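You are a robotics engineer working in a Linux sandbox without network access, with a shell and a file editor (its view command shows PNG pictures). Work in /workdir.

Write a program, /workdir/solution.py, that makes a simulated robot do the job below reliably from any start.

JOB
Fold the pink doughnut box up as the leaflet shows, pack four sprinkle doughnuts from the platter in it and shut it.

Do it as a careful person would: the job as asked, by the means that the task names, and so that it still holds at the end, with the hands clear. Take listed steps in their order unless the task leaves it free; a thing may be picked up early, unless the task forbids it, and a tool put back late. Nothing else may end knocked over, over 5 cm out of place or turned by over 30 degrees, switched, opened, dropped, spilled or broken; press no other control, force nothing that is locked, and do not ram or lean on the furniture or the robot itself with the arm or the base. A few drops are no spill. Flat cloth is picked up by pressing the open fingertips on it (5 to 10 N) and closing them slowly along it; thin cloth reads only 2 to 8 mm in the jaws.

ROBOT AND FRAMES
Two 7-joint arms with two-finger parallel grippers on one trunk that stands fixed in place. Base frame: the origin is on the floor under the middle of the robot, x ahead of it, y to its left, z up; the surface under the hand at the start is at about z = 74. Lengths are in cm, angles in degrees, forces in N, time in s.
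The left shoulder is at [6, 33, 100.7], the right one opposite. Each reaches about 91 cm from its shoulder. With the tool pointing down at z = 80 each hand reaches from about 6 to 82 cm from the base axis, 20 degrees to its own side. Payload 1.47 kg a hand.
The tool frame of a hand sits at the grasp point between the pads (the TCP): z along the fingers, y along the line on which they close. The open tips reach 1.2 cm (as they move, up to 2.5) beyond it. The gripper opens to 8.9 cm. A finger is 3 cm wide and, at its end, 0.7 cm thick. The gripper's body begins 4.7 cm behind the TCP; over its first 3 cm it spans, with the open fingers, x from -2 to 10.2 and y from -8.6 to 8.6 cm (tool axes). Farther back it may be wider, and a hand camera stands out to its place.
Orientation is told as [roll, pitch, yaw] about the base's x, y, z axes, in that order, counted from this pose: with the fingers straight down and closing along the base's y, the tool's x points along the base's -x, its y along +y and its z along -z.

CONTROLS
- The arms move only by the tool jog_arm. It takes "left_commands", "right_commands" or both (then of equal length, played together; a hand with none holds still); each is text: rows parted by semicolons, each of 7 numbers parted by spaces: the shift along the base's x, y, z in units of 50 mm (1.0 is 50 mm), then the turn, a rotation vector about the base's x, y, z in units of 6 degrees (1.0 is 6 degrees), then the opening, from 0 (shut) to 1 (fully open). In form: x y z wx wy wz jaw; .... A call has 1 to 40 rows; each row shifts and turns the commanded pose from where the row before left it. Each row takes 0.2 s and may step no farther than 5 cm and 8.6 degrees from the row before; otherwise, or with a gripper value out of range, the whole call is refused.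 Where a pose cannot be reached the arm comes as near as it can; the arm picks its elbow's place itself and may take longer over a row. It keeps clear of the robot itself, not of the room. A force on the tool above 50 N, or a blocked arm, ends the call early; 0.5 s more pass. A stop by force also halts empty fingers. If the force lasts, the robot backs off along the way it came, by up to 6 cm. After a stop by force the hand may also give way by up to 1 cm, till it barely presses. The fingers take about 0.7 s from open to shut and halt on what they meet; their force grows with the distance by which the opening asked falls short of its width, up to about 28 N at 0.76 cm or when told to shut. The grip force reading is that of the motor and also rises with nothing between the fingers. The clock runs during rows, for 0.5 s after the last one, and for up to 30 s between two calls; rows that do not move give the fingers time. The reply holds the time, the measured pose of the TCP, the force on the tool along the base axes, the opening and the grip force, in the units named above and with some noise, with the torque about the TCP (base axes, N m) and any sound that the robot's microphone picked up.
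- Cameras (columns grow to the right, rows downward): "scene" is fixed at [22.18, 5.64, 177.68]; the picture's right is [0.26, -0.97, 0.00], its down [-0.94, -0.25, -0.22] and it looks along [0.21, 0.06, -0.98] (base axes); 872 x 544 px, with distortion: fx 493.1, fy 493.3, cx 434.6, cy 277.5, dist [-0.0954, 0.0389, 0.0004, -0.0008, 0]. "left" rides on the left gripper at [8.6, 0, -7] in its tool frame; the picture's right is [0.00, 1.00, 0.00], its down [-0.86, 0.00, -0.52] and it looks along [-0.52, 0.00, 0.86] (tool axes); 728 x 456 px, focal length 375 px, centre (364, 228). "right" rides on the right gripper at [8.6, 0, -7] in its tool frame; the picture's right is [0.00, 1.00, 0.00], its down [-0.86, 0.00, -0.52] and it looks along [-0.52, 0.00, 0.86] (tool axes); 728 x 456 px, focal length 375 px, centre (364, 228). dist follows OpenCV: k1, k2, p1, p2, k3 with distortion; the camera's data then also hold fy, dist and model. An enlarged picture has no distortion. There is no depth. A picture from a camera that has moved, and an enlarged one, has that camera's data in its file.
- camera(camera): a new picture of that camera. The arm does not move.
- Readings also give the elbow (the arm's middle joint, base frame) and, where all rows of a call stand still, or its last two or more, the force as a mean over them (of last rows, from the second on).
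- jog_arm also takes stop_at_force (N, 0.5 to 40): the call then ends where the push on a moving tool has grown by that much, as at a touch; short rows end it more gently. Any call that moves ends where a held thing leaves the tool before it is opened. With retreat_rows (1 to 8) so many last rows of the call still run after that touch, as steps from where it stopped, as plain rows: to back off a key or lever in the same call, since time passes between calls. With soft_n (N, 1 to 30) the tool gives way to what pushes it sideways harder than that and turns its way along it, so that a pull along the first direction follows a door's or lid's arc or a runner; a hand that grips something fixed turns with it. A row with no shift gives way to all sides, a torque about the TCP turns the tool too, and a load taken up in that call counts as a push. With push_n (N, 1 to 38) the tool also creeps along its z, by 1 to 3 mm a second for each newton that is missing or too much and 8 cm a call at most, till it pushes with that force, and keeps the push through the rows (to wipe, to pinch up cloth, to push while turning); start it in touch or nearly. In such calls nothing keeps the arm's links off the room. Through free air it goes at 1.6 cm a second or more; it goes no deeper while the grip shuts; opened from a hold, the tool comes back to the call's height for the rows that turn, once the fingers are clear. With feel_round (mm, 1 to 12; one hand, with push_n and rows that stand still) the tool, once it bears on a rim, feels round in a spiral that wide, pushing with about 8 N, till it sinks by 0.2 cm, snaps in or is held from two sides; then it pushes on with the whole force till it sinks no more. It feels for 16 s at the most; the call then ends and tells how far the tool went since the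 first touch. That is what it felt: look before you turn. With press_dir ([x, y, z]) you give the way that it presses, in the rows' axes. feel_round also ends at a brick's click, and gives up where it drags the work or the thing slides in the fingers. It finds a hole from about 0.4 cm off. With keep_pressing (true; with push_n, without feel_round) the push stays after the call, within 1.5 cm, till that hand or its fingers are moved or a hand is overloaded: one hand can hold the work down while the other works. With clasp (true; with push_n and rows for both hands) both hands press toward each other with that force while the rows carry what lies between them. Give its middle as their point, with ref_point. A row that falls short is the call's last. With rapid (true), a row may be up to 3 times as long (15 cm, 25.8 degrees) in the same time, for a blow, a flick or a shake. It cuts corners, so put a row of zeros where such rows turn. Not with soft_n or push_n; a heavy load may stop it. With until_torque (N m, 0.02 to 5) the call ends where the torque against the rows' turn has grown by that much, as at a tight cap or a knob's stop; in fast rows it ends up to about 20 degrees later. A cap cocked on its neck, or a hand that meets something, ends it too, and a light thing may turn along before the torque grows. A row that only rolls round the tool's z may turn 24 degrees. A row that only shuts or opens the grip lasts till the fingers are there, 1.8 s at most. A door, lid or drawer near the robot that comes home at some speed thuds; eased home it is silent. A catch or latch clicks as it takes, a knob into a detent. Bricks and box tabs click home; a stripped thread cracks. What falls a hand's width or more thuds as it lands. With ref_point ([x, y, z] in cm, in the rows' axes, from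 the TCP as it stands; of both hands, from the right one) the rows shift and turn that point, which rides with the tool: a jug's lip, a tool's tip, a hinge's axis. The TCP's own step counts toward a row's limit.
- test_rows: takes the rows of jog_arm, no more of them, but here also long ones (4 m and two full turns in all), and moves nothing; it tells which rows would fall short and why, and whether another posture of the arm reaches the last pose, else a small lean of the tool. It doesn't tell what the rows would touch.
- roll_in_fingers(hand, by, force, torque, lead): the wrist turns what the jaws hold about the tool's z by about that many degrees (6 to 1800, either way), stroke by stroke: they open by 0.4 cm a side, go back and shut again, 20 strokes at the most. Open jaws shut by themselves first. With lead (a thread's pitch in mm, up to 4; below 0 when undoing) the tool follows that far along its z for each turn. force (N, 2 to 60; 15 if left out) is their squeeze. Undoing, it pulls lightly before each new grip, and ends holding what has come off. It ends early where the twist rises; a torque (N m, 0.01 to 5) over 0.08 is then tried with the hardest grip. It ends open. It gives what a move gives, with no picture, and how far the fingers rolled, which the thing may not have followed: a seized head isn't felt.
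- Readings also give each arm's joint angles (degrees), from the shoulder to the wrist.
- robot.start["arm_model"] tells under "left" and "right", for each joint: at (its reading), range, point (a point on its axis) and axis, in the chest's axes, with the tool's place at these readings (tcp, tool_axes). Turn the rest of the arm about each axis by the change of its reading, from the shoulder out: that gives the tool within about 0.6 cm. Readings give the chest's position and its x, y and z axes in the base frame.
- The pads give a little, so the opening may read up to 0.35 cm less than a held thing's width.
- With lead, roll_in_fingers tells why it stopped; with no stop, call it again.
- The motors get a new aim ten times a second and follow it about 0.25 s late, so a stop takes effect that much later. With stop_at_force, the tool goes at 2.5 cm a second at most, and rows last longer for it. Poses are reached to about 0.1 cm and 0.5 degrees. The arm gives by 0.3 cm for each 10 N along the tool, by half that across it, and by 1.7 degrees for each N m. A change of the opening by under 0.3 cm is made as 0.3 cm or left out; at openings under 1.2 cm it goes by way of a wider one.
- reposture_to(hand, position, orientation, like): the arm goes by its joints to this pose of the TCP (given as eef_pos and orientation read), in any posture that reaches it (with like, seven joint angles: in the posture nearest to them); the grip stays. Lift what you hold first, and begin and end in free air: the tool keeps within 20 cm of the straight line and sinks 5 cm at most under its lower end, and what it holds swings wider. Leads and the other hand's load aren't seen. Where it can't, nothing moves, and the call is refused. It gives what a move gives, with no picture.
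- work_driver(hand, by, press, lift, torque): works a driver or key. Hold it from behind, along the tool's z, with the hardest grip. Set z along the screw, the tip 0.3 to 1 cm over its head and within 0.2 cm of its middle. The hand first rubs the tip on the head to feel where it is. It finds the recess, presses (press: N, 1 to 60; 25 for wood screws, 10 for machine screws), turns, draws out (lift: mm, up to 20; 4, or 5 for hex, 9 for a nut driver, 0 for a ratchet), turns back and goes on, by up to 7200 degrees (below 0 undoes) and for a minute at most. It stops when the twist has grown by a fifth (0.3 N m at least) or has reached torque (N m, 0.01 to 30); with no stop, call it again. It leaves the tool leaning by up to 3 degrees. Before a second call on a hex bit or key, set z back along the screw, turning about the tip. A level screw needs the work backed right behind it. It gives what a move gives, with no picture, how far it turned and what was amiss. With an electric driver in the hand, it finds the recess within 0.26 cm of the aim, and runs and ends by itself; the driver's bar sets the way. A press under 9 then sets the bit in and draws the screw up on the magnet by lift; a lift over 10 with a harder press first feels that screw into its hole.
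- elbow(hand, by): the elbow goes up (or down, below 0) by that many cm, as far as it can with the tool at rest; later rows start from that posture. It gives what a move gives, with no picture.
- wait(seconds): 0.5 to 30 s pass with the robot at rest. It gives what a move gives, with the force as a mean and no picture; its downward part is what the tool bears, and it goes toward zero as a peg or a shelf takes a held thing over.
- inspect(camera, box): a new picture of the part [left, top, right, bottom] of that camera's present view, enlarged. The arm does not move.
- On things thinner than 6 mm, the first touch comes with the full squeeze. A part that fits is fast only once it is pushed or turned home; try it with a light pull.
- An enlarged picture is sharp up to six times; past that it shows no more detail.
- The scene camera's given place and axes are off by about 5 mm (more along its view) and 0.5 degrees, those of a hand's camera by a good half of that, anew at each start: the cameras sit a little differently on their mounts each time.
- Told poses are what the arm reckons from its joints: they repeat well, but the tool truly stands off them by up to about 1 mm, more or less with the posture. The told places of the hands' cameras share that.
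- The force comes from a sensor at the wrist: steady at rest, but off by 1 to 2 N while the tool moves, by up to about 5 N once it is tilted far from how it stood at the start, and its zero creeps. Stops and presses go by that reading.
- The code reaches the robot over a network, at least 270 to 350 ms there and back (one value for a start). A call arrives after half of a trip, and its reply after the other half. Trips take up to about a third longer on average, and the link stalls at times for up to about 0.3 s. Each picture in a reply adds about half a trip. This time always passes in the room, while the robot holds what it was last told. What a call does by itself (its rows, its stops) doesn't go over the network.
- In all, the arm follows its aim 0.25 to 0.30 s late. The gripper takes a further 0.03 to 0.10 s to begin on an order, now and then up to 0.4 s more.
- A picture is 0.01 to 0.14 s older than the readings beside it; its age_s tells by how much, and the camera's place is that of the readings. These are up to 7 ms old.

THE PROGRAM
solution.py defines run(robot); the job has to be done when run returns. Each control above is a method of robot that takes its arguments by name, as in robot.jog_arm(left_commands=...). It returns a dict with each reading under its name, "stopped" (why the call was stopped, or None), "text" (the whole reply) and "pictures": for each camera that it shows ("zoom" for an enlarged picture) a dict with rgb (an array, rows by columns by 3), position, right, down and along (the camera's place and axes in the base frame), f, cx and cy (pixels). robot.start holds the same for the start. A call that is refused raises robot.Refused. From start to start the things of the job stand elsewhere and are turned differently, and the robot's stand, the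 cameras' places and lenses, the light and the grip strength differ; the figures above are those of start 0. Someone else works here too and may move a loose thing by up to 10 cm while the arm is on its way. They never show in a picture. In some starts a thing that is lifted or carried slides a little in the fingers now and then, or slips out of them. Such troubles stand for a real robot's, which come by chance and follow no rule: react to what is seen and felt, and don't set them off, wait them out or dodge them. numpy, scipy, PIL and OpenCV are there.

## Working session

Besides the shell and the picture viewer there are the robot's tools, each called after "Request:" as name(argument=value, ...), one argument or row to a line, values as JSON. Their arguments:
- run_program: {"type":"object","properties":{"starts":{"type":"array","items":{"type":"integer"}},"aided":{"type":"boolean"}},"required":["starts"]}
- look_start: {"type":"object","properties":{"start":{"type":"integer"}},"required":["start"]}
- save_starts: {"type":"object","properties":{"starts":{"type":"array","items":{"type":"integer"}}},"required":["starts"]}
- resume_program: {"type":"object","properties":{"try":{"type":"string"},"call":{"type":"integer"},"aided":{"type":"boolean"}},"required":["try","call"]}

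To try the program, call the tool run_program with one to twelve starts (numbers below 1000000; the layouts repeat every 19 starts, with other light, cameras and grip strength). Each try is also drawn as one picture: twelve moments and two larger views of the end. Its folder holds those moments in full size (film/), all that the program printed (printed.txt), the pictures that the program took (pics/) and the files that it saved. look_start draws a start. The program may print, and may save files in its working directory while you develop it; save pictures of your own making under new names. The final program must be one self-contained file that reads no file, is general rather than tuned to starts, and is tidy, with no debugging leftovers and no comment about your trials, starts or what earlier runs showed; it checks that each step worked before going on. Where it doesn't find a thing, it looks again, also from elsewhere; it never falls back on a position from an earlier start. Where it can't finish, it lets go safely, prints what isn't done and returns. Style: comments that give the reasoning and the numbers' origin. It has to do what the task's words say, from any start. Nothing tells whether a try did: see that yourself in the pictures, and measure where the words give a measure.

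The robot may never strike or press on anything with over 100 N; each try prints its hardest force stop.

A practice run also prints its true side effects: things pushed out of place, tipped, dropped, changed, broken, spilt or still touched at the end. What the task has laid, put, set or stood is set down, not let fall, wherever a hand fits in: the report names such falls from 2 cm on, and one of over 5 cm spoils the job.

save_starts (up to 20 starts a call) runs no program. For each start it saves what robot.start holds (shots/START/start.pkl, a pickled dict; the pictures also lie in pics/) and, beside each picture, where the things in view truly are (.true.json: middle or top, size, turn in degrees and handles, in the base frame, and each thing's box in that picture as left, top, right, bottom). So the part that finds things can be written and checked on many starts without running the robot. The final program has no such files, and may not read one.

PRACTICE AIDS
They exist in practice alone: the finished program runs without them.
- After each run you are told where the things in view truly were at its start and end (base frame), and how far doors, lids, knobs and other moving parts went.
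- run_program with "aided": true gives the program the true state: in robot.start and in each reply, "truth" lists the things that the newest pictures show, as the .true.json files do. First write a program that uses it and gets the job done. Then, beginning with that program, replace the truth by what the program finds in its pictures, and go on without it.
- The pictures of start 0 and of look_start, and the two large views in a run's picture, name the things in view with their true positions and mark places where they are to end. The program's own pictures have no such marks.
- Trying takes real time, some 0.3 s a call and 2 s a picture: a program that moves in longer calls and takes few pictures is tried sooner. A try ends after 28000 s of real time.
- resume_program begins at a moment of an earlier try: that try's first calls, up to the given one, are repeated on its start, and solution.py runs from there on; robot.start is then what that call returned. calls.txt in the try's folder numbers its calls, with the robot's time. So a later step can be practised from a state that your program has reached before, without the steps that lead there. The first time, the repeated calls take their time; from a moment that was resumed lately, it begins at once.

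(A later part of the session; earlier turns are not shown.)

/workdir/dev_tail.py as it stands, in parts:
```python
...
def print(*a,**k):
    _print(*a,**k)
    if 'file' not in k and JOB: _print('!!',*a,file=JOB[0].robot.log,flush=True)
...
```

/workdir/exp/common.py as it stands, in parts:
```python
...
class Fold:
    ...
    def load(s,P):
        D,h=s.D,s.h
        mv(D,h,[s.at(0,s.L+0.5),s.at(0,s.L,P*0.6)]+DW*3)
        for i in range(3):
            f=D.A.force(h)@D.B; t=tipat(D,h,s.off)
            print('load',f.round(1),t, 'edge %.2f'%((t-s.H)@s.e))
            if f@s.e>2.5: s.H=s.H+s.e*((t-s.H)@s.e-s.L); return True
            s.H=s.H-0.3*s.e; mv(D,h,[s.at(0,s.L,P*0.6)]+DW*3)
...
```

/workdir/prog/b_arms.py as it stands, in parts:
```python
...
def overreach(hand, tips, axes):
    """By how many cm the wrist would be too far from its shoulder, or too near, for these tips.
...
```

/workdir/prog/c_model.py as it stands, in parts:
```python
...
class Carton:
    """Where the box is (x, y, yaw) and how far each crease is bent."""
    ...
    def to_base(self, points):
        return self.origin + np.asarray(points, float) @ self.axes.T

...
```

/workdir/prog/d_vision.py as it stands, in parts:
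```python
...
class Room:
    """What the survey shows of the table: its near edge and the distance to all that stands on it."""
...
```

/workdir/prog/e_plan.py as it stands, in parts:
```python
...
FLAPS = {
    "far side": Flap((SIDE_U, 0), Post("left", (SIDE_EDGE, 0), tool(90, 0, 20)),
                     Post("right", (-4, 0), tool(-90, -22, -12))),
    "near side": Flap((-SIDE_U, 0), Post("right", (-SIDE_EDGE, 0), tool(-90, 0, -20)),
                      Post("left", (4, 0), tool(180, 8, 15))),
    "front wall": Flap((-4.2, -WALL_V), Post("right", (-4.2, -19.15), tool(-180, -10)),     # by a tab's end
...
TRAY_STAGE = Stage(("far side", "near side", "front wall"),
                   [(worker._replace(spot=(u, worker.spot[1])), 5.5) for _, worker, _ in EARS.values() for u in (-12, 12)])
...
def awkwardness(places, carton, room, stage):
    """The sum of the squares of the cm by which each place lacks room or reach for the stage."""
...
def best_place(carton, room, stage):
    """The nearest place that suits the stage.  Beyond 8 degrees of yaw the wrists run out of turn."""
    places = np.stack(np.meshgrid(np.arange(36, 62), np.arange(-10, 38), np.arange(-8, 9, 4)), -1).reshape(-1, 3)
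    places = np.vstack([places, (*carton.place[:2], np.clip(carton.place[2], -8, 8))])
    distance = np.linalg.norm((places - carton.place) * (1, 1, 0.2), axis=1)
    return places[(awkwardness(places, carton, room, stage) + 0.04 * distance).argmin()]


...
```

```bash
cd /workdir; sed -n 330,700p prog/f_job.py
```

```text
        """The ears meet the flat walls and bend outward on the way, which is undone next."""
        for _ in range(3):
            try:
                self.calibrate()
                break
            except Snag as snag:
                print(f"calibrating: {snag}; looking again")
                self.survey()
                self.make_room(TRAY_STAGE)
        self.look()
        for at in SIDES.values():
            self.fold_flap(at + " side", top=178, least=86)

    def fold_ears(self):
        """Ears short of a right angle would overhang the walls' creases and block them."""
        for end in EARS:
            names = {su: f"{at} {end} ear" for su, at in SIDES.items()}
            self.until(lambda: 86 - min(self.carton.bends[name] for name in names.values()),
                       lambda: self.sweep_ears(end, {su: name for su, name in names.items() if self.carton.bends[name] < 86}),
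                       family("far side") + family("near side"), f"the {end} ears")
        self.until(lambda: 88 - min(self.carton.bends[at + " side"] for at in SIDES.values()),
                   self.push_sides, family("far side") + family("near side"), "the sides", tries=2)

    def sweep_ears(self, end, names):
        """The finger goes round the ear's upright crease, 4.2 cm from it, till the ear lies on the side."""
        sv, worker, holder = EARS[end]
        worker, holder = self.eased(worker, [(-12, worker.spot[1]), (12, worker.spot[1])]), self.eased(holder)
        fingers = FINGERS @ worker.axes.T

        def at(su, angle, height=1.3):
            c, s = cos_sin(angle)
            along, normal = np.array([-su * s, sv * c, 0]), np.array([-su * c, -sv * s, 0])
            behind = CARD / 2 + (fingers @ normal).max()
            return self.aim((su * SIDE_U, sv * EAR_V, height) + 4.2 * along - behind * normal, worker.axes)
        self.approach(worker, holder)
        self.take_hold(holder, 20)
        for su, name in names.items():
            first = min(self.carton.bends[name] - 25, 55)
            self.arms.move({worker.hand: [at(su, first, 9), at(su, first, 7)]})
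            self.arms.lower({worker.hand: at(su, first)})
            self.expect({name: 91})
            self.arms.move({worker.hand: [at(su, a) for a in np.linspace(first, 180, 16)] + PAUSE * 2
                            + [at(su, a) for a in range(160, 50, -15)] + [at(su, 55, 9)]})

    def push_sides(self):
        """Bending the ears leans the sides out; pushed 2 degrees past upright they stay upright."""
        _, worker, holder = EARS["front"]
        worker, holder = self.eased(worker, [(-12, -5), (12, -5)]), self.eased(holder)
        self.approach(worker, holder)
        self.take_hold(holder, 20)
        for su, at in SIDES.items():
            if self.carton.bends[at + " side"] < 88:
                # The bar behind the pad, 1.27 cm from the tool's axis, meets the side's top edge.
                lean = -2.8 * worker.axes[0, 2] / worker.axes[2, 2]
                away, near = ((su * u + lean, -5, 2.5) for u in (11.3, SIDE_U + 1.25))
                self.arms.move({worker.hand: [self.aim(away + 6.5 * UP, worker.axes)]})
                self.arms.lower({worker.hand: self.aim(away, worker.axes)})
                self.expect({at + " side": 90})
                self.arms.move({worker.hand: [self.aim(near, worker.axes, step=0.5)] + PAUSE * 2 + [
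                    self.aim(away, worker.axes, step=1), self.aim(away + 6.5 * UP, worker.axes)]})

    def fold_front(self):
        """Front wall up, inner wall over the ears, tabs into their slots; they click as they go home."""
        clicks = self.arms.clicks

        def shortfall():
            return max(86 - self.carton.bends["front wall"], 3 if self.arms.clicks == clicks else 0)

        def act():
            if self.carton.bends["front wall"] < 86:
                stroke, first = self.begin_flap("front wall", push=10, hold=28, lean_back=0)
                stroke.carry(first, 95, push=10)
                self.fold_over()
                self.pinch_wall()
            else:
                self.approach(Post("right", (0, -7.7), tool(-180)))
            self.expect({"front wall": 90, "wall top": 90, "inner wall": 90})
            self.seat_wall()
        self.until(shortfall, act, ["front wall"], "the front wall")

    def fold_over(self):
        """The same finger tips the inner wall over the ears, about the wall's narrow top."""
        axes, way = tool(-180, -10, -15), []
        fingers = FINGERS @ axes.T
        for angle, radius in ((20, 3), (30, 3), (45, 2.5), (60, 2.5), (75, 2.5)):
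            c, s = cos_sin(angle)
            along, normal = np.array([0, s, c]), np.array([0, c, -s])
            behind = (fingers[fingers @ along < 5.3 - radius] @ normal).max() - 0.1
            point = (-2, -WALL_V, WALL + CARD / 2) + (WALL_TOP + radius) * along - behind * normal
            way += [self.aim(point, axes, step=1)] + PAUSE
        self.arms.move({"right": way})

    def pinch_wall(self):
        """The fingers slide down astride the double wall and close on it.  The tabs would jam on the
        floor short of their slots, so the fingers rise a little as they close, and take them along."""
        def astride(outer, opening, height):
            """The outer pad at v = outer, the tips at this height."""
            return self.aim((-1, outer + opening / 2, height), tool(-180), tip_at(opening), opening=opening)
        self.arms.move({"right": [astride(-5, 0, 7), astride(-4.2, 0, 7)]
                        + [astride(-4.2 - w, w, 7) for w in (1.3, 2.1, 3, 3.8, 4.6)] + PAUSE * 2}, step=1)
        def follow(*stops):
            for stop in stops:
                with suppress(Slip):       # card that yields between the pads feels like a loss
                    self.arms.move({"right": [astride(*stop)] + PAUSE * 3}, step=0.7)
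        try:
            follow((-8.6, 4.5, 5.5), (-8.4, 4.4, 4), (-8.35, 4.2, 2.5), (-8.35, 3.7, 1.3), (-8.35, 3.2, 0.7))
            self.arms.move({"left": [Aim(*self.arms.pose("left"))]})      # from here on it only rests on the floor panel
            follow((-8.35, 2.7, 0.9), (-8.35, 2.2, 1.2), (-8.35, 1.7, 1.5), (-8.35, 1.3, 1.8), (-8.35, 0.9, 1.9),
                   (-8.2, 0.5, 1.9), (-8.2, 0.5, 0.9), (-8.35, 1.25, 0.5), (-8.2, 0.6, 0.5))
            width = self.arms.reply["right_gripper_width"]
        finally:                           # half open, the fingers would wedge on the wall and lift the box
            with suppress(Slip):
                self.arms.move({"right": [astride(-8.8, 2, 0.8), *PAUSE * 2, astride(-9.8, 4, 0.8), *PAUSE * 3]})
        self.arms.rise({"right": 8})
        if not 0.7 < width < 1.2:
            raise Snag("the double wall is not 0.9 cm thick")

    def seat_wall(self):
        """3 N on the wall's top click the tabs in, and about 23 N square the top."""
        post = Post("right", (0, -7.7), tool(-180))
        self.arms.move({"right": [self.aim((*post.spot, 8), post.axes, opening=0)] + PAUSE * 4})
        self.arms.lower({post.hand: self.hover(post, 5.5)})
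        give, point = self.give("right", TIP), np.array([*post.spot, 5.5])
        self.arms.move({"right": [aim for force in (3, 8, 15, 21, 27) for aim in
                                  (self.aim(point - force * give[:, 2], post.axes), *PAUSE * 2)]}, step=0.5)

    def fold_lid_flaps(self):
        """The tuck is left well short of a right angle: sprung against the front wall, it holds the lid shut."""
        self.survey()
        self.make_room(LID_STAGE)
        self.look()
        for at in SIDES.values():
            self.fold_flap(at + " wing", top=171, least=88)
        self.fold_flap("tuck", top=124, least=52)

    def under_lid(self, wall, lid):
        """The left fingertip on the lid's outer face, with the back wall and the lid at these angles.
        As the lid comes over, the finger stands up and moves toward the crease, out of the other's way."""
        radius = np.interp(lid, (15, 30, 40, 50), (13.4, 12, 10, 7))
        lean = np.interp(wall + lid, (35, 95, 120, 140, 168, 178), (35, 15, 15, 10, 10, 0))

        def way(angle):
            return np.array([0, *cos_sin(angle)])
        point = (0, WALL_V, CARD / 2) + WALL * way(wall) + radius * way(wall + lid) - CARD / 2 * way(wall + lid + 90)
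        return self.aim(point, tool(270, 0, lean), TIP - (1.5, 0, 0), opening=0)

    def tilt_lid(self):
        """The lid lies too flat to get under: pinch the tuck and swing it about the back wall's crease."""
        lean = rot("x", self.carton.bends["tuck"] - 90)

        def at(angle, opening, above=0):
            swing = rot("x", angle)
            point = (0, WALL_V, CARD / 2) + swing @ ((0, TUCK_V - WALL_V, 0) + (1.8 + above) * lean[:, 2])
            return self.aim(point, swing @ lean @ tool(180), opening=opening)
        first = self.carton.bends["back wall"] + 0.75 * self.carton.bends["lid"]
        self.approach(Post("left", (0, 32), lean @ tool(180)), WALL_HOLDER)
        self.take_hold(WALL_HOLDER, 15, WALL_HEIGHT)
        self.arms.move({"left": [at(first, 3, 7)] + PAUSE})
        self.arms.lower({"left": at(first, 3)})
        self.arms.move({"left": [at(first, 0)] + PAUSE * 3})
        try:
            self.expect({"back wall": 14, "lid": 3})
            self.arms.move({"left": [at(a, 0) for a in (*np.arange(first, 60, 4), 60, *range(60, 21, -4))]})
        finally:
            self.arms.move({"left": [Aim(opening=3)] + PAUSE * 2})
        self.arms.move({"left": [at(22, 3, 6)]})

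    def stand_lid(self):
        """The left finger slips under the lid and stands the back wall up; returns the way it took."""
        wall, lid = self.carton.bends["back wall"] - 9, self.carton.bends["lid"] - 3
        way = [self.under_lid(a, max(lid, 5 * ramp(a, 80, 90))) for a in np.linspace(wall, 90, 8)]
        beside = way[0]._replace(position=way[0].position + 7 * self.carton.axes[:, 1])
        spot = self.carton.to_box(beside.position + beside.axes @ TIP)[:2]
        self.approach(Post("left", spot, self.carton.axes.T @ beside.axes), WALL_HOLDER)
        self.take_hold(WALL_HOLDER, 15, WALL_HEIGHT)
        self.arms.lower({"left": beside})
        self.arms.move({"left": way + [self.under_lid(90, max(lid, 15))] + PAUSE}, step=1.5)
        return [beside] + way

    def fold_back(self):
        """The ears keep the back wall from being overbent: stood up, it sinks back to 34 degrees."""
        def stand():
            way = self.stand_lid()
            self.expect({"back wall": 34, "lid": 4})
            self.arms.move({"left": way[::-1]}, step=1.5)
        watch = ["back wall", "lid", "tuck"]
        self.headroom["left"] = LID_CLEAR
        self.until(lambda: 9 - self.carton.bends["back wall"], self.tilt_lid, watch, "the back wall", slack=2)
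        self.until(lambda: 25 - self.carton.bends["back wall"], stand, watch, "the back wall")

    def pack(self):
        """One doughnut at a time.  Each round counts them anew, so a lost one is simply fetched again."""
        for _ in range(14):
            seen = find_doughnuts(self.look())
            inside = [spot for spot in seen if np.abs(self.carton.to_box((*spot, 0))[:2]).max() < SIDE_U]
            places = self.carton.to_base([(*spot, 0) for spot, _ in SLOTS])[:, :2]
            free = [i for i, place in enumerate(places) if all(np.linalg.norm(place - spot) > 1.1 for spot in inside)]
            if not free:
                return
            strays = [spot for spot in inside if np.linalg.norm(places - spot, axis=1).min() > 1.1]
            try:
                if strays:
                    spot, others = strays[0], inside
                else:
                    others = self.loose_doughnuts()
                    spot = min(others, key=lambda spot: np.linalg.norm(spot - self.carton.place[:2]))
                rest = [other for other in inside if other is not spot]
                slot = max(free, key=lambda i: min([5.5] + [np.linalg.norm(places[i] - other) for other in rest]))
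                self.carry(self.pick(spot, others), *SLOTS[slot])
            except Snag as snag:
                print(f"packing: {snag}; looking again")
        raise Snag("not all four doughnuts are in the box")

    def loose_doughnuts(self):
        """The doughnuts outside the box: looked for where they were last seen, else everywhere."""
        def outside(spots):
            return [spot for spot in spots if np.abs(self.carton.to_box((*spot, 0))[:2]).max() > SIDE_U]
        if outside(self.doughnuts):
            x, y = np.mean(outside(self.doughnuts), 0)
            self.doughnuts = find_doughnuts(self.views_from({"right": np.array([x, y - 7, TABLE + 32])}))
        if not outside(self.doughnuts):
            self.survey()
            self.look()
        if not outside(self.doughnuts):
            raise Snag("no doughnut is to be seen")
        return outside(self.doughnuts)

    def pick(self, spot, others):
        """Take the doughnut; returns the pose in which it was taken."""
        def over(height, opening):
            return Aim(np.r_[spot, TABLE + height] - axes @ tip_at(opening), axes, opening)
        for _ in range(4):                 # look once more from just above: it may have been moved
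            axes = tool(grasp_yaw(spot, [other for other in others if np.linalg.norm(other - spot) > 3], self.carton))
            self.arms.move({"right": [over(12, ROUND_DOUGHNUT), over(CARRY_HEIGHT, ROUND_DOUGHNUT)] + PAUSE * 2})
            seen, aimed = find_doughnuts([self.view("right")]), spot
            if not seen:
                raise Snag("the doughnut is gone")
            spot = min(seen, key=lambda spot: np.linalg.norm(spot - aimed))
            if np.linalg.norm(spot - aimed) < 1:
                break
            others = seen
        else:
            raise Snag("the doughnut does not stay in place")
        self.arms.move({"right": [over(CARRY_HEIGHT, ROUND_DOUGHNUT)]})
        self.arms.lower({"right": over(3.6, ROUND_DOUGHNUT)})
        self.arms.touch("right", over(-0.3, ROUND_DOUGHNUT), 2)
        height = self.arms.point("right", tip_at(ROUND_DOUGHNUT))[2] - TABLE + 0.1
        if height > 1.7:
            raise Snag("the fingers do not get down beside the doughnut")
        self.arms.move({"right": [over(height, w) for w in (ROUND_DOUGHNUT, 5.2, 4.6, ON_DOUGHNUT)] + PAUSE * 3})
        return over(height, ON_DOUGHNUT)

    def carry(self, taken, slot, yaw):
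        """Carry the doughnut low over the wall and set it down in its place; or back where it was."""
        tip = tip_at(ON_DOUGHNUT)
        lifted = taken._replace(position=np.r_[taken.position[:2], TABLE + CARRY_HEIGHT + tip[2]])
        goal = self.aim((*slot, CARD + 0.3), tool(yaw), tip)
        try:
            self.arms.move({"right": [lifted._replace(step=1), self.aim((*slot, CARRY_HEIGHT), tool(yaw), tip)]
                            + PAUSE * 2}, step=1.5)
            view = self.view("right")
            middle = self.arms.point("right", tip + (1, 0, -0.8))
            if not sample(cv2.blur(np.nan_to_num(dough(view)), (50, 50)), view.project(middle[None]))[0] > 0.4:
                raise Slip("the doughnut is not between the fingers")
            self.make_sure([view, self.view("left")])
        except Slip:
            raise
        except Snag:
            self.arms.move({"right": [lifted]}, step=1.5)
            goal = taken
        self.arms.touch("right", goal, 3)
        position, axes = self.arms.aim["right"]
        opened = Aim(position + axes @ (tip - tip_at(ROUND_DOUGHNUT)), axes, ROUND_DOUGHNUT)
        self.arms.move({"right": [opened] + PAUSE * 4 + [Aim(opened.position + 3 * UP, step=0.7)]})

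    def shut(self):
        """Shut is when the lid, let go, lies level on the tray with no flap outside."""
        self.until(lambda: 176 - self.carton.bends["back wall"] - self.carton.bends["lid"], self.lower_lid,
                   ["back wall", "lid"], "the lid", slack=2)

    def lower_lid(self):
        """The left finger lowers the lid; on the way the right one pushes the tuck in behind the front wall."""
        def on_tuck(angle):
            """With the lid at 70 degrees: 3.7 cm down the tuck's outer face."""
            R, t = Carton((0, 0, 0), {"back wall": 90, "lid": 70, "tuck": angle}).frames()["tuck"]
            return pushing(R @ (0, TUCK_V + 3.7, 0) + t - TABLE * UP)

        def pushing(point):
            return self.aim(point, tool(-180, 0, -25), TIP - (0, PAD, 0))

        def on_lid(angles):
            return [self.under_lid(90, a) for a in angles] + PAUSE
        self.stand_lid()
        self.arms.move({"left": on_lid(a for a in (30, 40, 50) if a > self.carton.bends["lid"] - 3)}, step=1.5)
        self.arms.move({"right": [self.aim((0, -7.3, 7), WALL_HOLDER.axes, TIP - (0, PAD, 0)), pushing((0, -12, 8.5))]})
        self.arms.move({"left": on_lid((56, 62, 67, 71))}, step=1)
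        self.arms.move({"right": [on_tuck(angle) for angle in (45, 60, 75, 88, 100)] + PAUSE}, step=0.7)
        self.arms.move({"left": on_lid([77]), "right": [pushing((0, -6.9, 6.6))] + PAUSE}, step=0.5)
        self.arms.move({"right": [pushing((0, -13, 7.5))]})
        self.expect({"back wall": 89, "lid": 92, "tuck": 88})
        self.arms.move({"left": on_lid((82, 86, 89, 92, 94))}, step=0.6)

    def withdraw(self):
        with suppress(Snag):
            self.part()
            self.raise_cameras({hand: np.array(SURVEY[hand == "right"][hand]) for hand in HANDS})


CARRY_HEIGHT = 7.0                     # of the tips: the doughnut then clears the walls by 1 cm
ROUND_DOUGHNUT = 5.8                   # leaves 0.5 cm on each side of it
ON_DOUGHNUT = 3.9                      # squeezes it with 1.5 N, far from the 7 N that dent it


def run(robot):
    job = Job(robot)
    steps = [("finding the blank", job.find_blank),
             ("sliding it within reach", lambda: job.make_room(TRAY_STAGE)),
             ("the sides", job.fold_sides), ("the ears", job.fold_ears), ("the front wall", job.fold_front),
             ("the lid's flaps", job.fold_lid_flaps), ("the back wall", job.fold_back),
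             ("packing the doughnuts", job.pack), ("shutting the lid", job.shut)]
    for done, (_, step) in enumerate(steps):
        try:
            step()
        except Snag as snag:
            print(f"Stopped, as {snag}.  Not done:", ", ".join(what for what, _ in steps[done:]))
            break
    else:
        print("The box is folded, packed and shut.")
    job.withdraw()
```

```bash
cd /workdir; cat prog/d_vision.py; cat dev_tail.py; cat mk2.sh lg
```

```text
# ------------------------------------------------------------------------------------- seeing

def disc(radius):
    size = 2 * int(round(radius)) + 1
    return cv2.getStructuringElement(cv2.MORPH_ELLIPSE, (size, size))


def sample(image, pixels):
    """The image's values at these pixel positions; NaN outside it."""
    flat = np.asarray(pixels, np.float32).reshape(-1, pixels.shape[-2], 2)
    return cv2.remap(image, flat[..., 0], flat[..., 1], cv2.INTER_LINEAR, borderValue=np.nan).reshape(pixels.shape[:-1])


class View:
    """A hand camera's picture, with its colours told apart."""

    def __init__(self, hand, picture, wood=None):
        self.hand = hand
        self.told = (np.array(picture["position"], float),
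                     Rotation.from_matrix(np.transpose([picture[k] for k in ("right", "down", "along")])).as_matrix())
        self.f, self.centre = picture["f"], np.array([picture["cx"], picture["cy"]]) - 0.5
        self.mount(np.zeros(6))
        # Two shares of the brightness that shadows hardly change.  Against the wooden table, pink
        # card has 0.13 more magenta and white things have 0.12 less yellow, whatever the light's
        # cast; so both are counted from the wood as this camera sees it.  The 30 calms dark pixels.
        r, g, b = cv2.GaussianBlur(picture["rgb"].astype(np.float32), (0, 0), 0.7).transpose(2, 0, 1)
        total = r + g + b + 30
        magenta, yellow = (r + b - 2 * g) / total, (r - b) / total
        table = (yellow > 0.19) & (magenta < 0.06)
        self.wood = wood or ((np.median(magenta[table]), np.median(yellow[table])) if table.any() else (-0.01, 0.24))
        self.pink = (magenta - np.float32(self.wood[0])) / np.float32(0.13)
        self.yellow = (yellow - np.float32(self.wood[1])) / np.float32(0.12) + 1
        # Wide black patches are fingers: what lies behind them is not known.
        black = ((total < 190) & (self.pink < 0.5)).astype(np.uint8)
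        hidden = cv2.dilate(cv2.morphologyEx(black, cv2.MORPH_OPEN, disc(6)), disc(4)) > 0
        self.pink[hidden] = self.yellow[hidden] = np.nan

    def mount(self, error):
        """Apply the camera's mounting error: a shift and a turn, both in its own axes."""
        position, axes = self.told
        self.eye = position + axes @ error[:3]
        self.axes = axes @ Rotation.from_rotvec(error[3:], degrees=True).as_matrix()
        return self

    def project(self, points):
        local = (points - self.eye) @ self.axes
        return self.centre + self.f * local[..., :2] / np.maximum(local[..., 2:], 0.1)

    def rays(self, pixels):
        rays = np.c_[(pixels - self.centre) / self.f, np.ones(len(pixels))] @ self.axes.T
        return rays / np.linalg.norm(rays, axis=1, keepdims=True)

    def pink_edges(self, carton, among=None):
        """Rim points at which this view should show pink ending: their numbers, their pixels
        and the picture's direction from pink to not pink."""
        points, along = carton.rim(), carton.rim_along()
        pixels = self.project(points)
        ids = np.flatnonzero(np.isfinite(sample(self.pink, pixels)) & (True if among is None else among))
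        points, pixels = points[ids], pixels[ids]
        across = (self.project(points + 0.05 * along[ids]) - pixels)[:, ::-1] * (1, -1)
        across /= np.linalg.norm(across, axis=1, keepdims=True) + 1e-9
        probes = np.vstack([pixels + k * across for k in (-2.5, -0.4, 0.4, 2.5)])
        depth, pink = (a.reshape(4, -1) for a in carton.cast(self.eye, self.rays(probes)))
        sense = pink[0].astype(int) + pink[1] - pink[2] - pink[3]
        keep = (np.abs(sense) == 2) & (depth[1:3].min(0) > np.linalg.norm(points - self.eye, axis=1) - 0.5)
        return ids[keep], pixels[keep], across[keep] * np.sign(sense[keep])[:, None]

    def edge_offsets(self, pixels, across, reach):
        """How many pixels from each expected edge the nearest real one lies (inf: none within
        reach, NaN: hidden)."""
        steps = np.arange(-reach - 1, reach + 1.01, 0.5)
        level = sample(self.pink, pixels[:, None] + steps[:, None] * across[:, None]) - 0.5
        before, after = level[:, :-1], level[:, 1:]
        falls = (before > 0) & (after <= 0)
        offsets = np.where(falls, steps[:-1] + 0.5 * before / np.where(falls, before - after, 1), np.inf)
        nearest = offsets[np.arange(len(offsets)), np.abs(offsets).argmin(1)]
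        return np.where(np.isnan(level[:, np.abs(steps) <= 2]).any(1), np.nan, nearest)


def fit_edges(build, guess, spread, reaches):
    """Robust least squares that lays the model's pink edges on those of the pictures.

    build(x) gives the carton and its views for the parameters x; spread says how far each of
    them may be off the guess.  Each round searches less far (reaches, in pixels)."""
    x, spread = np.array(guess, float), np.asarray(spread, float)
    for reach in reaches:
        carton, views = build(x)
        marks = []
        for view in views:
            ids, pixels, across = view.pink_edges(carton)
            offsets = view.edge_offsets(pixels, across, reach) if len(ids) else np.zeros(0)
            found = np.isfinite(offsets)
            marks.append((ids[found], across[found], (pixels * across).sum(1)[found] + offsets[found]))

        def misses(x):
            carton, views = build(x)
            rim = carton.rim()
            return np.concatenate([(view.project(rim[ids]) * across).sum(1) - seen
                                   for view, (ids, across, seen) in zip(views, marks)])
        miss = misses(x)
        slopes = np.transpose([(misses(x + 0.01 * unit) - miss) / 0.01 for unit in np.eye(len(x))])
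        step = np.zeros(len(x))
        for _ in range(6):
            weighed = slopes.T / (1 + ((miss + slopes @ step) / (0.25 * reach)) ** 2)
            step = -np.linalg.solve(weighed @ slopes + np.diag(spread ** -2), weighed @ miss + (x - guess) / spread ** 2)
        x += step
    return x


def fit_carton(views, carton, loose=(), reaches=(20, 12, 6, 3, 3)):
    """The carton's place, and the angles of the loose creases, from a near guess."""
    def build(x):
        return Carton(x[:3], carton.bends | dict(zip(loose, x[3:]))), views
    guess = np.r_[carton.place, [carton.bends[name] for name in loose]]
    return build(fit_edges(build, guess, [2, 2, 5] + [5] * len(loose), reaches))[0]


def count_edges(views, carton, names, within):
    """How many of these panels' expected edge points the pictures show within so many pixels,
    and how many they should show."""
    among = np.isin(RIM_PANEL, [list(PANELS).index(name) for name in names])
    hits = total = 0
    for view in views:
        ids, pixels, across = view.pink_edges(carton, among)
        if len(ids):
            offsets = view.edge_offsets(pixels, across, within)
            hits, total = hits + (np.abs(offsets) < within).sum(), total + (~np.isnan(offsets)).sum()
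    return hits, total


def agreement(views, carton, names=PANELS, within=2):
    hits, total = count_edges(views, carton, names, within)
    return hits / (total + 2)


def measure(views, carton, loose):
    """The carton's place and the angles of the loose creases.  Where a flap is not about where
    it was expected, all angles are tried for it and for the panels that it carries."""
    carton = fit_carton(views, fit_carton(views, carton), loose)
    for name in (name for name in PANELS if name in loose):
        if agreement(views, carton, [name]) < 0.6:
            def score(angle):
                hits, total = count_edges(views, carton.bent({name: angle}), family(name), 3)
                return hits - 0.25 * total
            angles = [carton.bends[name], *range(-84 if "ear" in name else 0, 125, 4)]
            carton = fit_carton(views, carton.bent({name: max(angles, key=score)}), loose, (6, 3, 3))
    return carton


def fit_mounts(views, carton):
    """Each hand camera's mounting error, from views of the resting blank from several sides.

    The error turns with the hand while the blank stays, which tells the two apart.  The spreads
    are those that the cameras are said to have."""
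    def build(x):
        errors = dict(zip(HANDS, x[3:].reshape(2, 6)))
        return carton.moved(x[:3]), [view.mount(errors[view.hand]) for view in views]
    x = fit_edges(build, np.r_[carton.place, np.zeros(12)], [2, 2, 5] + [0.3] * 12, (16, 10, 5, 3, 3))
    return build(x)[0], dict(zip(HANDS, x[3:].reshape(2, 6)))


class Plan:
    """A patch of the table seen from straight above: rows run along x, columns along y."""

    def __init__(self, corner, size, cell):
        self.corner, self.cell = np.array(corner, float), cell
        self.shape = tuple(int(length / cell) for length in size)
        self.points = self.corner + cell * np.indices(self.shape).transpose(1, 2, 0)

    def cells(self, points):
        """Where points of the base frame lie in a layer, as OpenCV's (column, row)."""
        return ((points[..., :2] - self.corner) / self.cell)[..., ::-1]

    def layer(self, view, image, height):
        """The view's image laid onto the level plane at this height above the table."""
        return sample(image, view.project(np.dstack([self.points, np.full(self.shape, TABLE + height)])))


WORKTOP = Plan((0, -60), (105, 145), 0.5)


def footprint(plan, carton):
    """The cells that the box covers."""
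    cover = np.zeros(plan.shape, np.uint8)
    for name, (R, t) in carton.frames().items():
        corners = np.round(plan.cells(PANELS[name].corners @ R.T + t) * 16).astype(np.int32)
        cv2.fillConvexPoly(cover, corners, 1, shift=4)
    return cover


def search_carton(views, bends, yaws):
    """The place at which the box's footprint best covers pink, with no pink round it."""
    layers = np.array([WORKTOP.layer(view, view.pink, CARD) for view in views])
    pink = np.nansum(2 * layers.clip(0, 1) - 1, 0) / np.maximum(1, np.isfinite(layers).sum(0))
    around = Plan((-37, -37), (74.5, 74.5), WORKTOP.cell)
    half = around.shape[0] // 2
    pink = np.pad(pink.astype(np.float32), half)
    best = (-np.inf, None)
    for yaw in yaws:
        cover = footprint(around, Carton((0, 0, yaw), bends))
        template = 2.0 * cover - cv2.dilate(cover, disc(5))
        _, score, _, (column, row) = cv2.minMaxLoc(cv2.matchTemplate(pink, template.astype(np.float32), cv2.TM_CCORR))
        best = max(best, (score, (*WORKTOP.points[min(row, WORKTOP.shape[0] - 1), min(column, WORKTOP.shape[1] - 1)], yaw)))
    return Carton(best[1], bends)


class Room:
    """What the survey shows of the table: its near edge and the distance to all that stands on it."""

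    def __init__(self, views, carton):
        layers = np.array([WORKTOP.layer(view, np.maximum(view.yellow, view.pink), 0) for view in views])
        seen = np.isfinite(layers).any(0)
        own = cv2.dilate(footprint(WORKTOP, carton), disc(1)) > 0
        # Bare wood in every view that shows the spot.  Opening and closing drop specks and the
        # box's own cut edges; doughnuts and the leaflet's pink drawings are islands apart.
        free = ((seen & ~(layers < 0.5).any(0)) | own).astype(np.uint8)
        free = cv2.morphologyEx(free | (self.near_box(carton, views) & seen), cv2.MORPH_OPEN, disc(2))
        labels = cv2.connectedComponents(free)[1]
        free = labels == np.bincount(labels[own]).argmax()
        x = WORKTOP.points[:, 0, 0]
        first = free.argmax(0)
        ends = free.any(0) & seen[np.maximum(first - 2, 0), np.arange(len(first))]
        self.edge = float(np.median(x[first[ends]])) if ends.any() else float(x[first[free.any(0)]].min())
        blocked = cv2.morphologyEx((seen & ~free & (x[:, None] > self.edge + 2)).astype(np.uint8), cv2.MORPH_OPEN, disc(2))
        self.distance = WORKTOP.cell * (cv2.distanceTransform(1 - blocked, cv2.DIST_L2, 5)
                                        - cv2.distanceTransform(blocked, cv2.DIST_L2, 5))

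    @staticmethod
    def near_box(carton, views):
        """The cells that the box's raised flaps hide from any of the views."""
        cover = np.zeros(WORKTOP.shape, np.uint8)
        rim = carton.rim()
        rim = rim[rim[:, 2] > TABLE + 1]
        for view in views:
            shadow = view.eye + (rim - view.eye) * ((view.eye[2] - TABLE) / (view.eye[2] - rim[:, 2:]))
            for column, row in np.round(WORKTOP.cells(shadow)).astype(int):
                cv2.circle(cover, (int(column), int(row)), 1, 1, -1)
        return cover

    def clearance(self, points):
        cells = np.round(WORKTOP.cells(points)).astype(int)
        return self.distance[cells[..., 1].clip(0, WORKTOP.shape[0] - 1), cells[..., 0].clip(0, WORKTOP.shape[1] - 1)]


DOUGHNUT_RADIUS = 2.42
DOUGHNUT_MIDDLE = 1.7                  # above the table, when it lies on the platter


def dough(view):
    """1 where the picture shows doughnut, 0 elsewhere: their yellow reads 1.8, wood's 1.3 at most."""
    return np.clip((view.yellow - 1.25) / 0.25, 0, 1)


def find_doughnuts(views):
    """The middles (x, y) of the doughnuts that the views show whole, the best seen first."""
    found = []
    for view in views:
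        plan = Plan(view.eye[:2] - 45, (90, 90), 0.15)
        layer = plan.layer(view, dough(view), DOUGHNUT_MIDDLE)
        layer, seen = np.nan_to_num(layer), np.isfinite(layer).astype(np.float32)
        kernel = disc(DOUGHNUT_RADIUS / plan.cell).astype(np.float32)
        share, whole = (cv2.filter2D(image, -1, kernel / kernel.sum()) for image in (layer, seen))
        while share.max() > 0.55:
            row, column = np.unravel_index(share.argmax(), share.shape)
            spot = plan.points[row, column]
            for _ in range(3):
                weight = layer * (np.linalg.norm(plan.points - spot, axis=2) < DOUGHNUT_RADIUS + 0.4)
                spot = np.tensordot(weight, plan.points, 2) / weight.sum()
            if whole[row, column] > 0.9:
                found.append((np.linalg.norm(spot - view.eye[:2]), spot))
            cv2.circle(share, (int(column), int(row)), int(3.6 / plan.cell), 0, -1)
    spots = []
    for _, spot in sorted(found, key=lambda item: item[0]):
        if all(np.linalg.norm(spot - other) > 3 for other in spots):
            spots.append(spot)
    return spots


# ---- dev only
import pickle, time, os, traceback
np.set_printoptions(suppress=True,precision=2,linewidth=200)
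TN={'near side':'left side','far side':'right side','near front ear':'left front ear','far front ear':'right front ear','near back ear':'left back ear','far back ear':'right back ear','near wing':'left lid wing','far wing':'right lid wing','tuck':'lid flap'}
SH={'near side':'NS','far side':'FS','near front ear':'NFE','far front ear':'FFE','near back ear':'NBE','far back ear':'FBE','near wing':'NW','far wing':'FWi','tuck':'TU','front wall':'FW','wall top':'WT','inner wall':'IW','back wall':'BW','lid':'LID'}
class Spy:
    def __init__(s,robot):
        s.r=robot; s.T={}; s.n=CALL0; s.log=open('log.txt','w'); s.last={}; s.start=robot.start; s.Refused=robot.Refused; s.upd(robot.start); s.pics=[]; s.dn=[]
        if 'arm_model' not in s.start: s.start=dict(s.start,arm_model=pickle.load(open('/workdir/shots/3/start.pkl','rb'))['arm_model'])
    def upd(s,r):
        for t in r.get('truth',[]): s.T[t['name'].replace('pink doughnut box ','')]=t
        s.dn=[t['centre'] for t in r.get('truth',[]) if t['name']=='sprinkle doughnut']
    def bends(s): return {n:s.T.get(TN.get(n,n),{}).get('now',0) for n in SH}
    def __getattr__(s,name):
        def call(**kw):
            import sys
            f=sys._getframe(1); who=[]
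            while f and len(who)<3:
                if f.f_code.co_name not in('move','<listcomp>','<lambda>','act','until','wrapped'): who.append(f.f_code.co_name)
                f=f.f_back
            r=getattr(s.r,name)(**kw); s.n+=1; s.upd(r); out='%d %s'%(s.n,'<'.join(who))
            if name=='camera':
                p=dict(r['pictures'][kw['camera']]); p['rgb']=cv2.imencode('.png',p['rgb'])[1]
                pickle.dump(dict(n=s.n,hand=kw['camera'],pic=p,truth=dict(s.T),who=who),open('v%03d.pkl'%s.n,'wb'))
            elif JOB and JOB[0].carton:
                c=JOB[0].carton
                for h in HANDS:
                    if h+'_commands' in kw:
                        R=Rotation.from_euler('xyz',r[h+'_orientation'],degrees=True).as_matrix()@DOWN
                        out+=' %s%s F%s w%.1f'%(h[0],c.to_box(r[h+'_eef_pos']+R@tip_at(r[h+'_gripper_width'])).round(2 if 'edge' in who[0] or 'lift' in who[0] else 1),(r[h+'_contact_force']@c.axes).round(0),r[h+'_gripper_width'])
                        if r[h+'_finger_force']>0.6 and r[h+'_gripper_width']>.2: out+=' g%.1f'%r[h+'_finger_force']
                    elif np.linalg.norm(r[h+'_contact_force'])>5: out+=' (%sF%s)'%(h[0],(r[h+'_contact_force']@c.axes).round(0))
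            b=s.T.get('pink doughnut box')
            now={SH[k]:round(v) for k,v in s.bends().items()}
            if b: now['box']=(*b['centre'][:2],b['yaw'],b['tilt'])
            out+=' '+' '.join('%s%s'%(k,v) for k,v in now.items() if v!=s.last.get(k,0) and (k!='box' or 'box' not in s.last or np.abs(np.subtract(v,s.last[k])).max()>.15))
            if 'box' in now and 'box' in s.last and np.abs(np.subtract(now['box'],s.last['box'])).max()<=.15: now['box']=s.last['box']
            s.last=now
            extra=[l[:110] for l in r['text'].split('\n') if name!='camera' and not l.startswith(('clock','stops so','left_','right_','chest','left joints allow','right joints allow'))]
            print(out.replace('. ',' ').replace('.]',']').replace('  ',' '),' | '.join(extra),file=s.log,flush=True)
            return r
        return call
JOB=[]
def _wrap(name):
    f=getattr(Bench,name)
    def wrapped(self,*a,**k):
        r=f(self,*a,**k); s=self.robot; c=self.carton; tb=s.bends(); b=s.T.get('pink doughnut box')
        loose=a[0] if a else ()
        line='== %d %s %s'%(s.n,name,c.place.round(1))+(' err%s'%(c.place-[*b['centre'][:2],b['yaw']]).round(1) if b else '')
        line+=' '+' '.join('%s %.0f/%.0f'%(SH[n],c.bends[n],tb[n]) for n in loose)
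        line+=' ag%.2f'%agreement(r,c) if r else ' edge%.1f dn%d'%(self.room.edge,len(self.doughnuts))
        print(line,file=s.log,flush=True)
        pickle.dump(dict(place=c.place,bends=c.bends,mounts=self.mounts,wood=self.wood,room=(self.room.edge,self.room.distance),doughnuts=self.doughnuts,headroom=self.headroom),open('s%03d.pkl'%s.n,'wb'))
        return r
    setattr(Bench,name,wrapped)
_wrap('look'); _wrap('survey')
_init=Bench.__init__
def _i(self,robot): _init(self,robot); JOB[:]=[self]
Bench.__init__=_i
_print=print
def print(*a,**k):
    _print(*a,**k)
    if 'file' not in k and JOB: _print('!!',*a,file=JOB[0].robot.log,flush=True)
_run=run
def run(robot):
    spy=Spy(robot); t=time.time()
    try:
        if not RESUME: _run(spy)
        else:
            j=Job(spy); st=pickle.load(open(RESUME,'rb'))
            j.carton=Carton(st['place'],st['bends']); j.mounts=st['mounts']; j.wood=st['wood']; j.doughnuts=st['doughnuts']; j.headroom=st['headroom']
            j.room=Room.__new__(Room); j.room.edge,j.room.distance=st['room']
            for step in STEPS: eval('j.'+step+('' if '(' in step else '()'))
    except Exception: print(traceback.format_exc()[-700:])
    print('calls',spy.n,'real %.0f'%(time.time()-t),{SH[k]:round(v) for k,v in spy.bends().items()})
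#!/bin/bash
# mk2.sh            -> final solution.py
# mk2.sh dev        -> with logging
# mk2.sh RUN CALL step step.. -> resume from a look/survey state
cd /workdir
cat prog/[a-f]_*.py > solution.py
[ -z "$1" ] && exit
if [ "$1" = dev ]; then echo -e "\nCALL0=0;RESUME=None" >> solution.py
else r=$1; c=$2; shift 2; python3 - "$r" "$c" "$@" >> solution.py <<'P'
import sys; r,c,*st=sys.argv[1:]
print("\nCALL0=%d;RESUME='/workdir/runs/%s/s%03d.pkl';STEPS=%r"%(int(c),r,int(c),st))
P
fi
cat dev_tail.py >> solution.py
#!/bin/bash
# lg RUN a b [a b ...]
L=/workdir/runs/$1/log.txt; shift
while [ -n "$1" ]; do awk -v a=$1 -v b=$2 '$1+0>=a && $1+0<=b && $2 !~ /^(view|part|raise_cam)/' $L | sed -E 's/<[a-z_<]+//; s/the force on the tool //; s/stopped in row/ST/; s/\(left hand\)|\(right hand\)//; s/changed by as.*/touch/; s/\(the readings.*//; s/ w0.0//g; s/-0([] ])/0\1/g' | cut -c1-140; echo; shift 2; done
```

```bash
cd /workdir; for s in 12 8 4; do echo S$s; ./lg 056_start$s 8 30 | head -22; grep -E '^(==|!!)' runs/056_start$s/log.txt | head -12; done
```

```text
S12
10 slide l[0  1.9 18 ] F[0 0 0] w5.0  
12 lower l[-0.1 1.9 1.3] F[0 0 0] w5.0  
13 touch l[-0.1 1.9 0.3] F[ 0 0 1] w5.0  ST 8 : touch
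14 slide l[-2.8 3.1 0.3] F[ 3 -1 6] w5.0 g1.1 box(55.6, 23.3, 63.0, 0) 
15 rise l[-0.5 1.5 12.8] F[0 0 0] w5.0  
23 slide l[-0.2 2.2 17.7] F[ 0 0 0] w5.0  
25 lower l[-0.2 2.3 1 ] F[ 0 0 0] w5.0  
26 touch l[-0.2 2.3 0.3] F[ 0 0 0] w5.0  ST 6 : touch
27 slide l[-2  2.5 0.3] F[ 3 -1 6] w5.0 g1.4 box(55.4, 23.0, 63.0, 0) 
28 rise l[-0.4 1.5 12.8] F[ 0 0 0] w5.0  

== 9 survey [56.6 23.7 64.4] err[ 0.2 -0.1  0.4]  edge30.5 dn4
== 22 survey [55.8 23.2 63.2] err[ 0.2 -0.1  0.2]  edge30.5 dn4
== 35 survey [55.6 22.9 62.8] err[ 0.2 -0.1 -0.2]  edge30.5 dn4
== 48 survey [55.2 22.5 62.1] err[ 0.2 -0.1  0.1]  edge30.5 dn4
== 61 survey [55.1 22.2 61.6] err[ 0.3 -0.1 -0.4]  edge30.5 dn4
== 74 survey [55.  22.1 61.2] err[ 0.2 -0.1  0.2]  edge30.5 dn4
!! Stopped, as the box does not follow the fingers.  Not done: sliding it within reach, the sides, the ears, the front wall, the lid's flaps, the back wall, packing the doughnuts, shutting the lid
!! calls 75 real 313 {'NS': 0, 'FS': 0, 'NFE': 0, 'FFE': 0, 'NBE': 0, 'FBE': 0, 'NW': 0, 'FWi': 0, 'TU': 0, 'FW': 0, 'WT': 0, 'IW': 0, 'BW': 0, 'LID': 0}
S8
10 slide l[-0.1 2.1 18.1] F[0 0 0] w5.0  
12 lower l[-0.1 2.1 1.5] F[0 0 0] w5.0  
13 touch l[-0.1 2.1 0.3] F[0 0 0] w5.0  ST 8 : touch
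14 slide l[-1.3 2.2 0.3] F[ 2 0 5] w5.0 box(42.7, 30.0, -21.0, 0) 
15 rise l[-0.7 2.2 12.9] F[0 0 0] w5.0  
23 slide l[-0.3 2 17.7] F[0 0 0] w5.0  
25 lower l[-0.2 2  1 ] F[0 0 0] w5.0  
26 touch l[-0.2 2  0.3] F[0 0 0] w5.0  ST 6 : touch
27 slide l[-0.8 2  0.3] F[2 1 5] w5.0 g1.1 box(42.1, 30.1, -21.0, 0) 
28 rise l[-0.6 2.1 12.9] F[ 0 0 0] w5.0  

== 9 survey [ 43.3  29.7 -21.2] err[ 0.1 -0.1 -0.2]  edge20.5 dn4
== 22 survey [ 42.7  29.9 -21.3] err[ 0.1 -0.1 -0.3]  edge20.5 dn4
== 35 survey [ 42.2  30.  -21.3] err[ 0.1 -0.1 -0.3]  edge20.5 dn4
== 48 survey [ 41.8  30.  -20.8] err[ 0.1 -0.1  0.2]  edge20.5 dn4
== 61 survey [ 41.5  30.  -20.7] err[ 0.1 -0.1  0.3]  edge20.5 dn4
== 74 survey [ 41.   30.2 -20.4] err[ 0.  -0.   0.6]  edge20.5 dn4
!! Stopped, as the box does not follow the fingers.  Not done: sliding it within reach, the sides, the ears, the front wall, the lid's flaps, the back wall, packing the doughnuts, shutting the lid
!! calls 75 real 300 {'NS': 0, 'FS': 0, 'NFE': 0, 'FFE': 0, 'NBE': 0, 'FBE': 0, 'NW': 0, 'FWi': 0, 'TU': 0, 'FW': 0, 'WT': 0, 'IW': 0, 'BW': 0, 'LID': 0}
S4
10 slide l[ 0  2 17.9] F[ 0 0 0] w5.0  
12 lower l[0.1 2 1.3] F[0 0 0] w5.0  
13 touch l[0.1 1.9 0.3] F[0 0 1] w5.0  ST 8 : touch
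14 slide l[-6.2 -3.8 0.3] F[1 1 5] w5.0 box(60.6, 18.9, -10.0, 0) 
15 rise l[-0.6 1.6 12.8] F[0 0 0] w5.0  
27 calibrate l[-0.2 2.9 15.5] F[0 0 0]  
29 calibrate l[-0.2 9.8 15.5] F[0 0 0]  

== 9 survey [66.5 22.7 -7.9] err[-0.3  0.1  0.1]  edge40.0 dn4
== 22 survey [60.5 19.  -9.9] err[-0.1  0.2  0.1]  edge40.5 dn4
== 43 look [60.6 18.9 -9.8] err[-0.   0.1  0.2]  ag0.84
!! the far side: left hand out of reach, approached as far as the arm can: row 3 (row 3: the arm is stretched; short by 1.3 cm and 1.0 degrees); looking again
== 47 look [60.6 18.9 -9.8] err[-0.   0.1  0.2] FS -0/0 FBE -1/0 FFE 2/0 ag0.81
!! the far side: left hand out of reach, approached as far as the arm can: row 3 (row 3: the arm is stretched; short by 1.8 cm and 1.0 degrees); looking again
== 51 look [60.6 18.9 -9.7] err[-0.   0.1  0.3] FS 0/0 FBE -1/0 FFE 2/0 ag0.84
!! the far side: left hand out of reach, approached as far as the arm can: row 3 (row 3: the arm is stretched; short by 1.7 cm and 1.0 degrees); looking again
== 55 look [60.6 18.9 -9.8] err[-0.   0.1  0.2] FS 0/0 FBE -1/0 FFE 2/0 ag0.82
!! the far side: left hand out of reach, approached as far as the arm can: row 3 (row 3: the arm is stretched; short by 1.6 cm and 1.0 degrees); looking again
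== 59 look [60.6 18.9 -9.8] err[-0.   0.1  0.2] FS -0/0 FBE -1/0 FFE 2/0 ag0.83
!! Stopped, as the far side does not stay as it should.  Not done: the sides, the ears, the front wall, the lid's flaps, the back wall, packing the doughnuts, shutting the lid
```

```bash
cd /workdir
cat > pt.py <<'E'
import glob,pickle,json,sys
src=''.join(open(f).read() for f in sorted(glob.glob('/workdir/prog/[a-f]_*.py')))
exec(src)
np.set_printoptions(suppress=True,precision=1,linewidth=200)
def state(run,n):
    st=pickle.load(open(f'/workdir/runs/{run}/s{n:03d}.pkl','rb'))
    room=Room.__new__(Room); room.edge,room.distance=st['room']
    return Carton(st['place'],st['bends']),room
E
cat > /tmp/a.py <<'E'
exec(open('/workdir/pt.py').read())
for run,n in (('056_start4',9),('056_start4',22),('056_start8',9),('056_start12',9)):
    c,room=state(run,n); g=best_place(c,room,TRAY_STAGE); print(run,c.place,g,room.edge,awkwardness([c.place,g,(56,20,0),(56,17,0)],c,room,TRAY_STAGE))
c,room=state('056_start4',22)
for name in TRAY_STAGE.flaps:
  for p in (FLAPS[name].worker,FLAPS[name].holder):
    print(name,p.hand,[overreach(p.hand,c.to_base((*p.spot,z)),c.axes@p.axes).round(1) for z in (0,13)], overreach(p.hand,c.to_base((*p.spot,0)),p.axes).round(1))
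import matplotlib
E
python3 /tmp/a.py 2>&1 | tail -12; ./lg 056_start4 43 47; python3 - <<'E'
import json
t=json.load(open('/workdir/shots/4/pics/000_scene.true.json'))
t=t if isinstance(t,list) else t.get('things',t)
for x in t:
    if 'box ' not in x['name']: print({k:v for k,v in x.items() if k!='box'})
E
```

```text
056_start8 [ 43.3  29.7 -21.2] [43. 30. -8.] 20.5 [  0.    0.  167.5 179.2]
056_start12 [56.6 23.7 64.4] [53. 21.  8.] 30.5 [222.2   0.    0.    0. ]
far side left [np.float64(0.0), np.float64(0.5)] 0.0
far side right [np.float64(0.0), np.float64(0.0)] 0.0
near side right [np.float64(0.0), np.float64(0.0)] 0.0
near side left [np.float64(0.0), np.float64(0.0)] 0.0
front wall right [np.float64(0.0), np.float64(0.0)] 0.0
front wall left [np.float64(0.0), np.float64(0.0)] 0.0
Traceback (most recent call last):
  File "/tmp/a.py", line 8, in <module>
    import matplotlib
ModuleNotFoundError: No module named 'matplotlib'
44 approach l[ 8.8 21.9 14.7] F[0 1 0] r[-2.3 -7.6 15.2] F[ 0 0 0]  left hand out of reach, approached as far as the arm can: row 3 (row 3: 

{'name': 'pink doughnut box', 'centre': [66.8, 22.6, 74.1], 'size': [15.3, 16.3, 0.3], 'yaw': -8.0, 'tilt': 0, 'foot_top_z': [74.0, 74.3]}
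{'name': 'sprinkle doughnut', 'centre': [64.6, -19.9, 75.7], 'size': [4.9, 4.7, 2.3], 'yaw': 90.0, 'tilt': 0, 'foot_top_z': [74.6, 76.9]}
{'name': 'sprinkle doughnut', 'centre': [63.6, -30.9, 75.7], 'size': [4.7, 4.9, 2.2], 'yaw': 20.0, 'tilt': 0, 'foot_top_z': [74.6, 76.8]}
{'name': 'sprinkle doughnut', 'centre': [69.5, -25.9, 75.7], 'size': [4.8, 4.8, 2.3], 'yaw': 160.0, 'tilt': 0, 'foot_top_z': [74.6, 76.9]}
{'name': 'sprinkle doughnut', 'centre': [58.6, -24.8, 75.7], 'size': [4.8, 4.8, 2.3], 'yaw': -50.0, 'tilt': 0, 'foot_top_z': [74.6, 76.9]}
{'name': 'platter', 'centre': [64.1, -25.3, 74.9], 'size': [19.2, 19.2, 1.8], 'yaw': -50.0, 'tilt': 0, 'foot_top_z': [74.0, 75.8]}
```

```bash
cd /workdir; ls; nproc; ls -la --time-style=full-iso runs/056_start*/v00[3-4].pkl runs/056_start*/log.txt | awk '{print $7,$9}'; python3 - <<'E'
import json
for s in range(19):
    t=json.load(open(f'/workdir/shots/{s}/pics/000_scene.true.json'))
    t=t if isinstance(t,list) else t.get('things',t)
    d={x['name']:x for x in t}
    b=d['pink doughnut box'];p=d.get('platter')
    print(s,b['centre'][:2],b['yaw'],p and p['centre'][:2],p and p['yaw'])
E
```

```text
dev_tail.py
dev_util.py
ed.py
exp
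lg
mk.sh
mk2.sh
pics
prog
pt.py
runs
shots
solution.py
src
start0
t_a.py
tm.py
v
vt.py
vt1.py
vt2.py
2
17:22:27.457810699 runs/056_start12/log.txt
17:20:26.713806286 runs/056_start4/log.txt
17:22:12.781810163 runs/056_start8/log.txt
0 [50.6, 16.0] 2.0 [43.7, -13.0] 138.0
1 [45.6, 20.7] 28.0 None None
2 [36.8, 15.8] -30.0 [46.7, -27.0] 46.0
3 [44.5, 15.9] 9.0 [45.5, -18.4] -151.0
4 [66.8, 22.6] -8.0 [64.1, -25.3] -50.0
5 [44.6, 11.7] 23.0 [49.9, -25.2] 43.0
6 [49.6, 26.7] 4.0 [51.6, -10.8] -56.0
7 [45.6, 14.4] 17.0 [45.4, -34.0] -107.0
8 [43.2, 29.8] -21.0 [43.2, -2.1] 92.0
9 [50.6, 27.2] -22.0 [54.0, -17.2] 51.0
10 [58.6, 4.8] 37.0 None None
11 [32.3, 15.5] -15.0 [39.4, -17.7] -102.0
12 [56.4, 23.8] 64.0 [48.9, -18.5] 176.0
13 [35.8, 18.6] -32.0 [45.2, -16.0] 4.0
14 [34.1, 10.2] -22.0 [44.7, -16.5] -154.0
15 [50.9, 18.0] 40.0 [54.3, -16.0] -62.0
16 [45.8, 17.9] -15.0 None None
17 [37.2, 24.2] -8.0 [44.1, -13.3] -28.0
18 [37.9, 15.5] 8.0 [50.4, -20.8] 123.0ls: cannot access 'runs/056_start*/v00[3-4].pkl': No such file or directory
```

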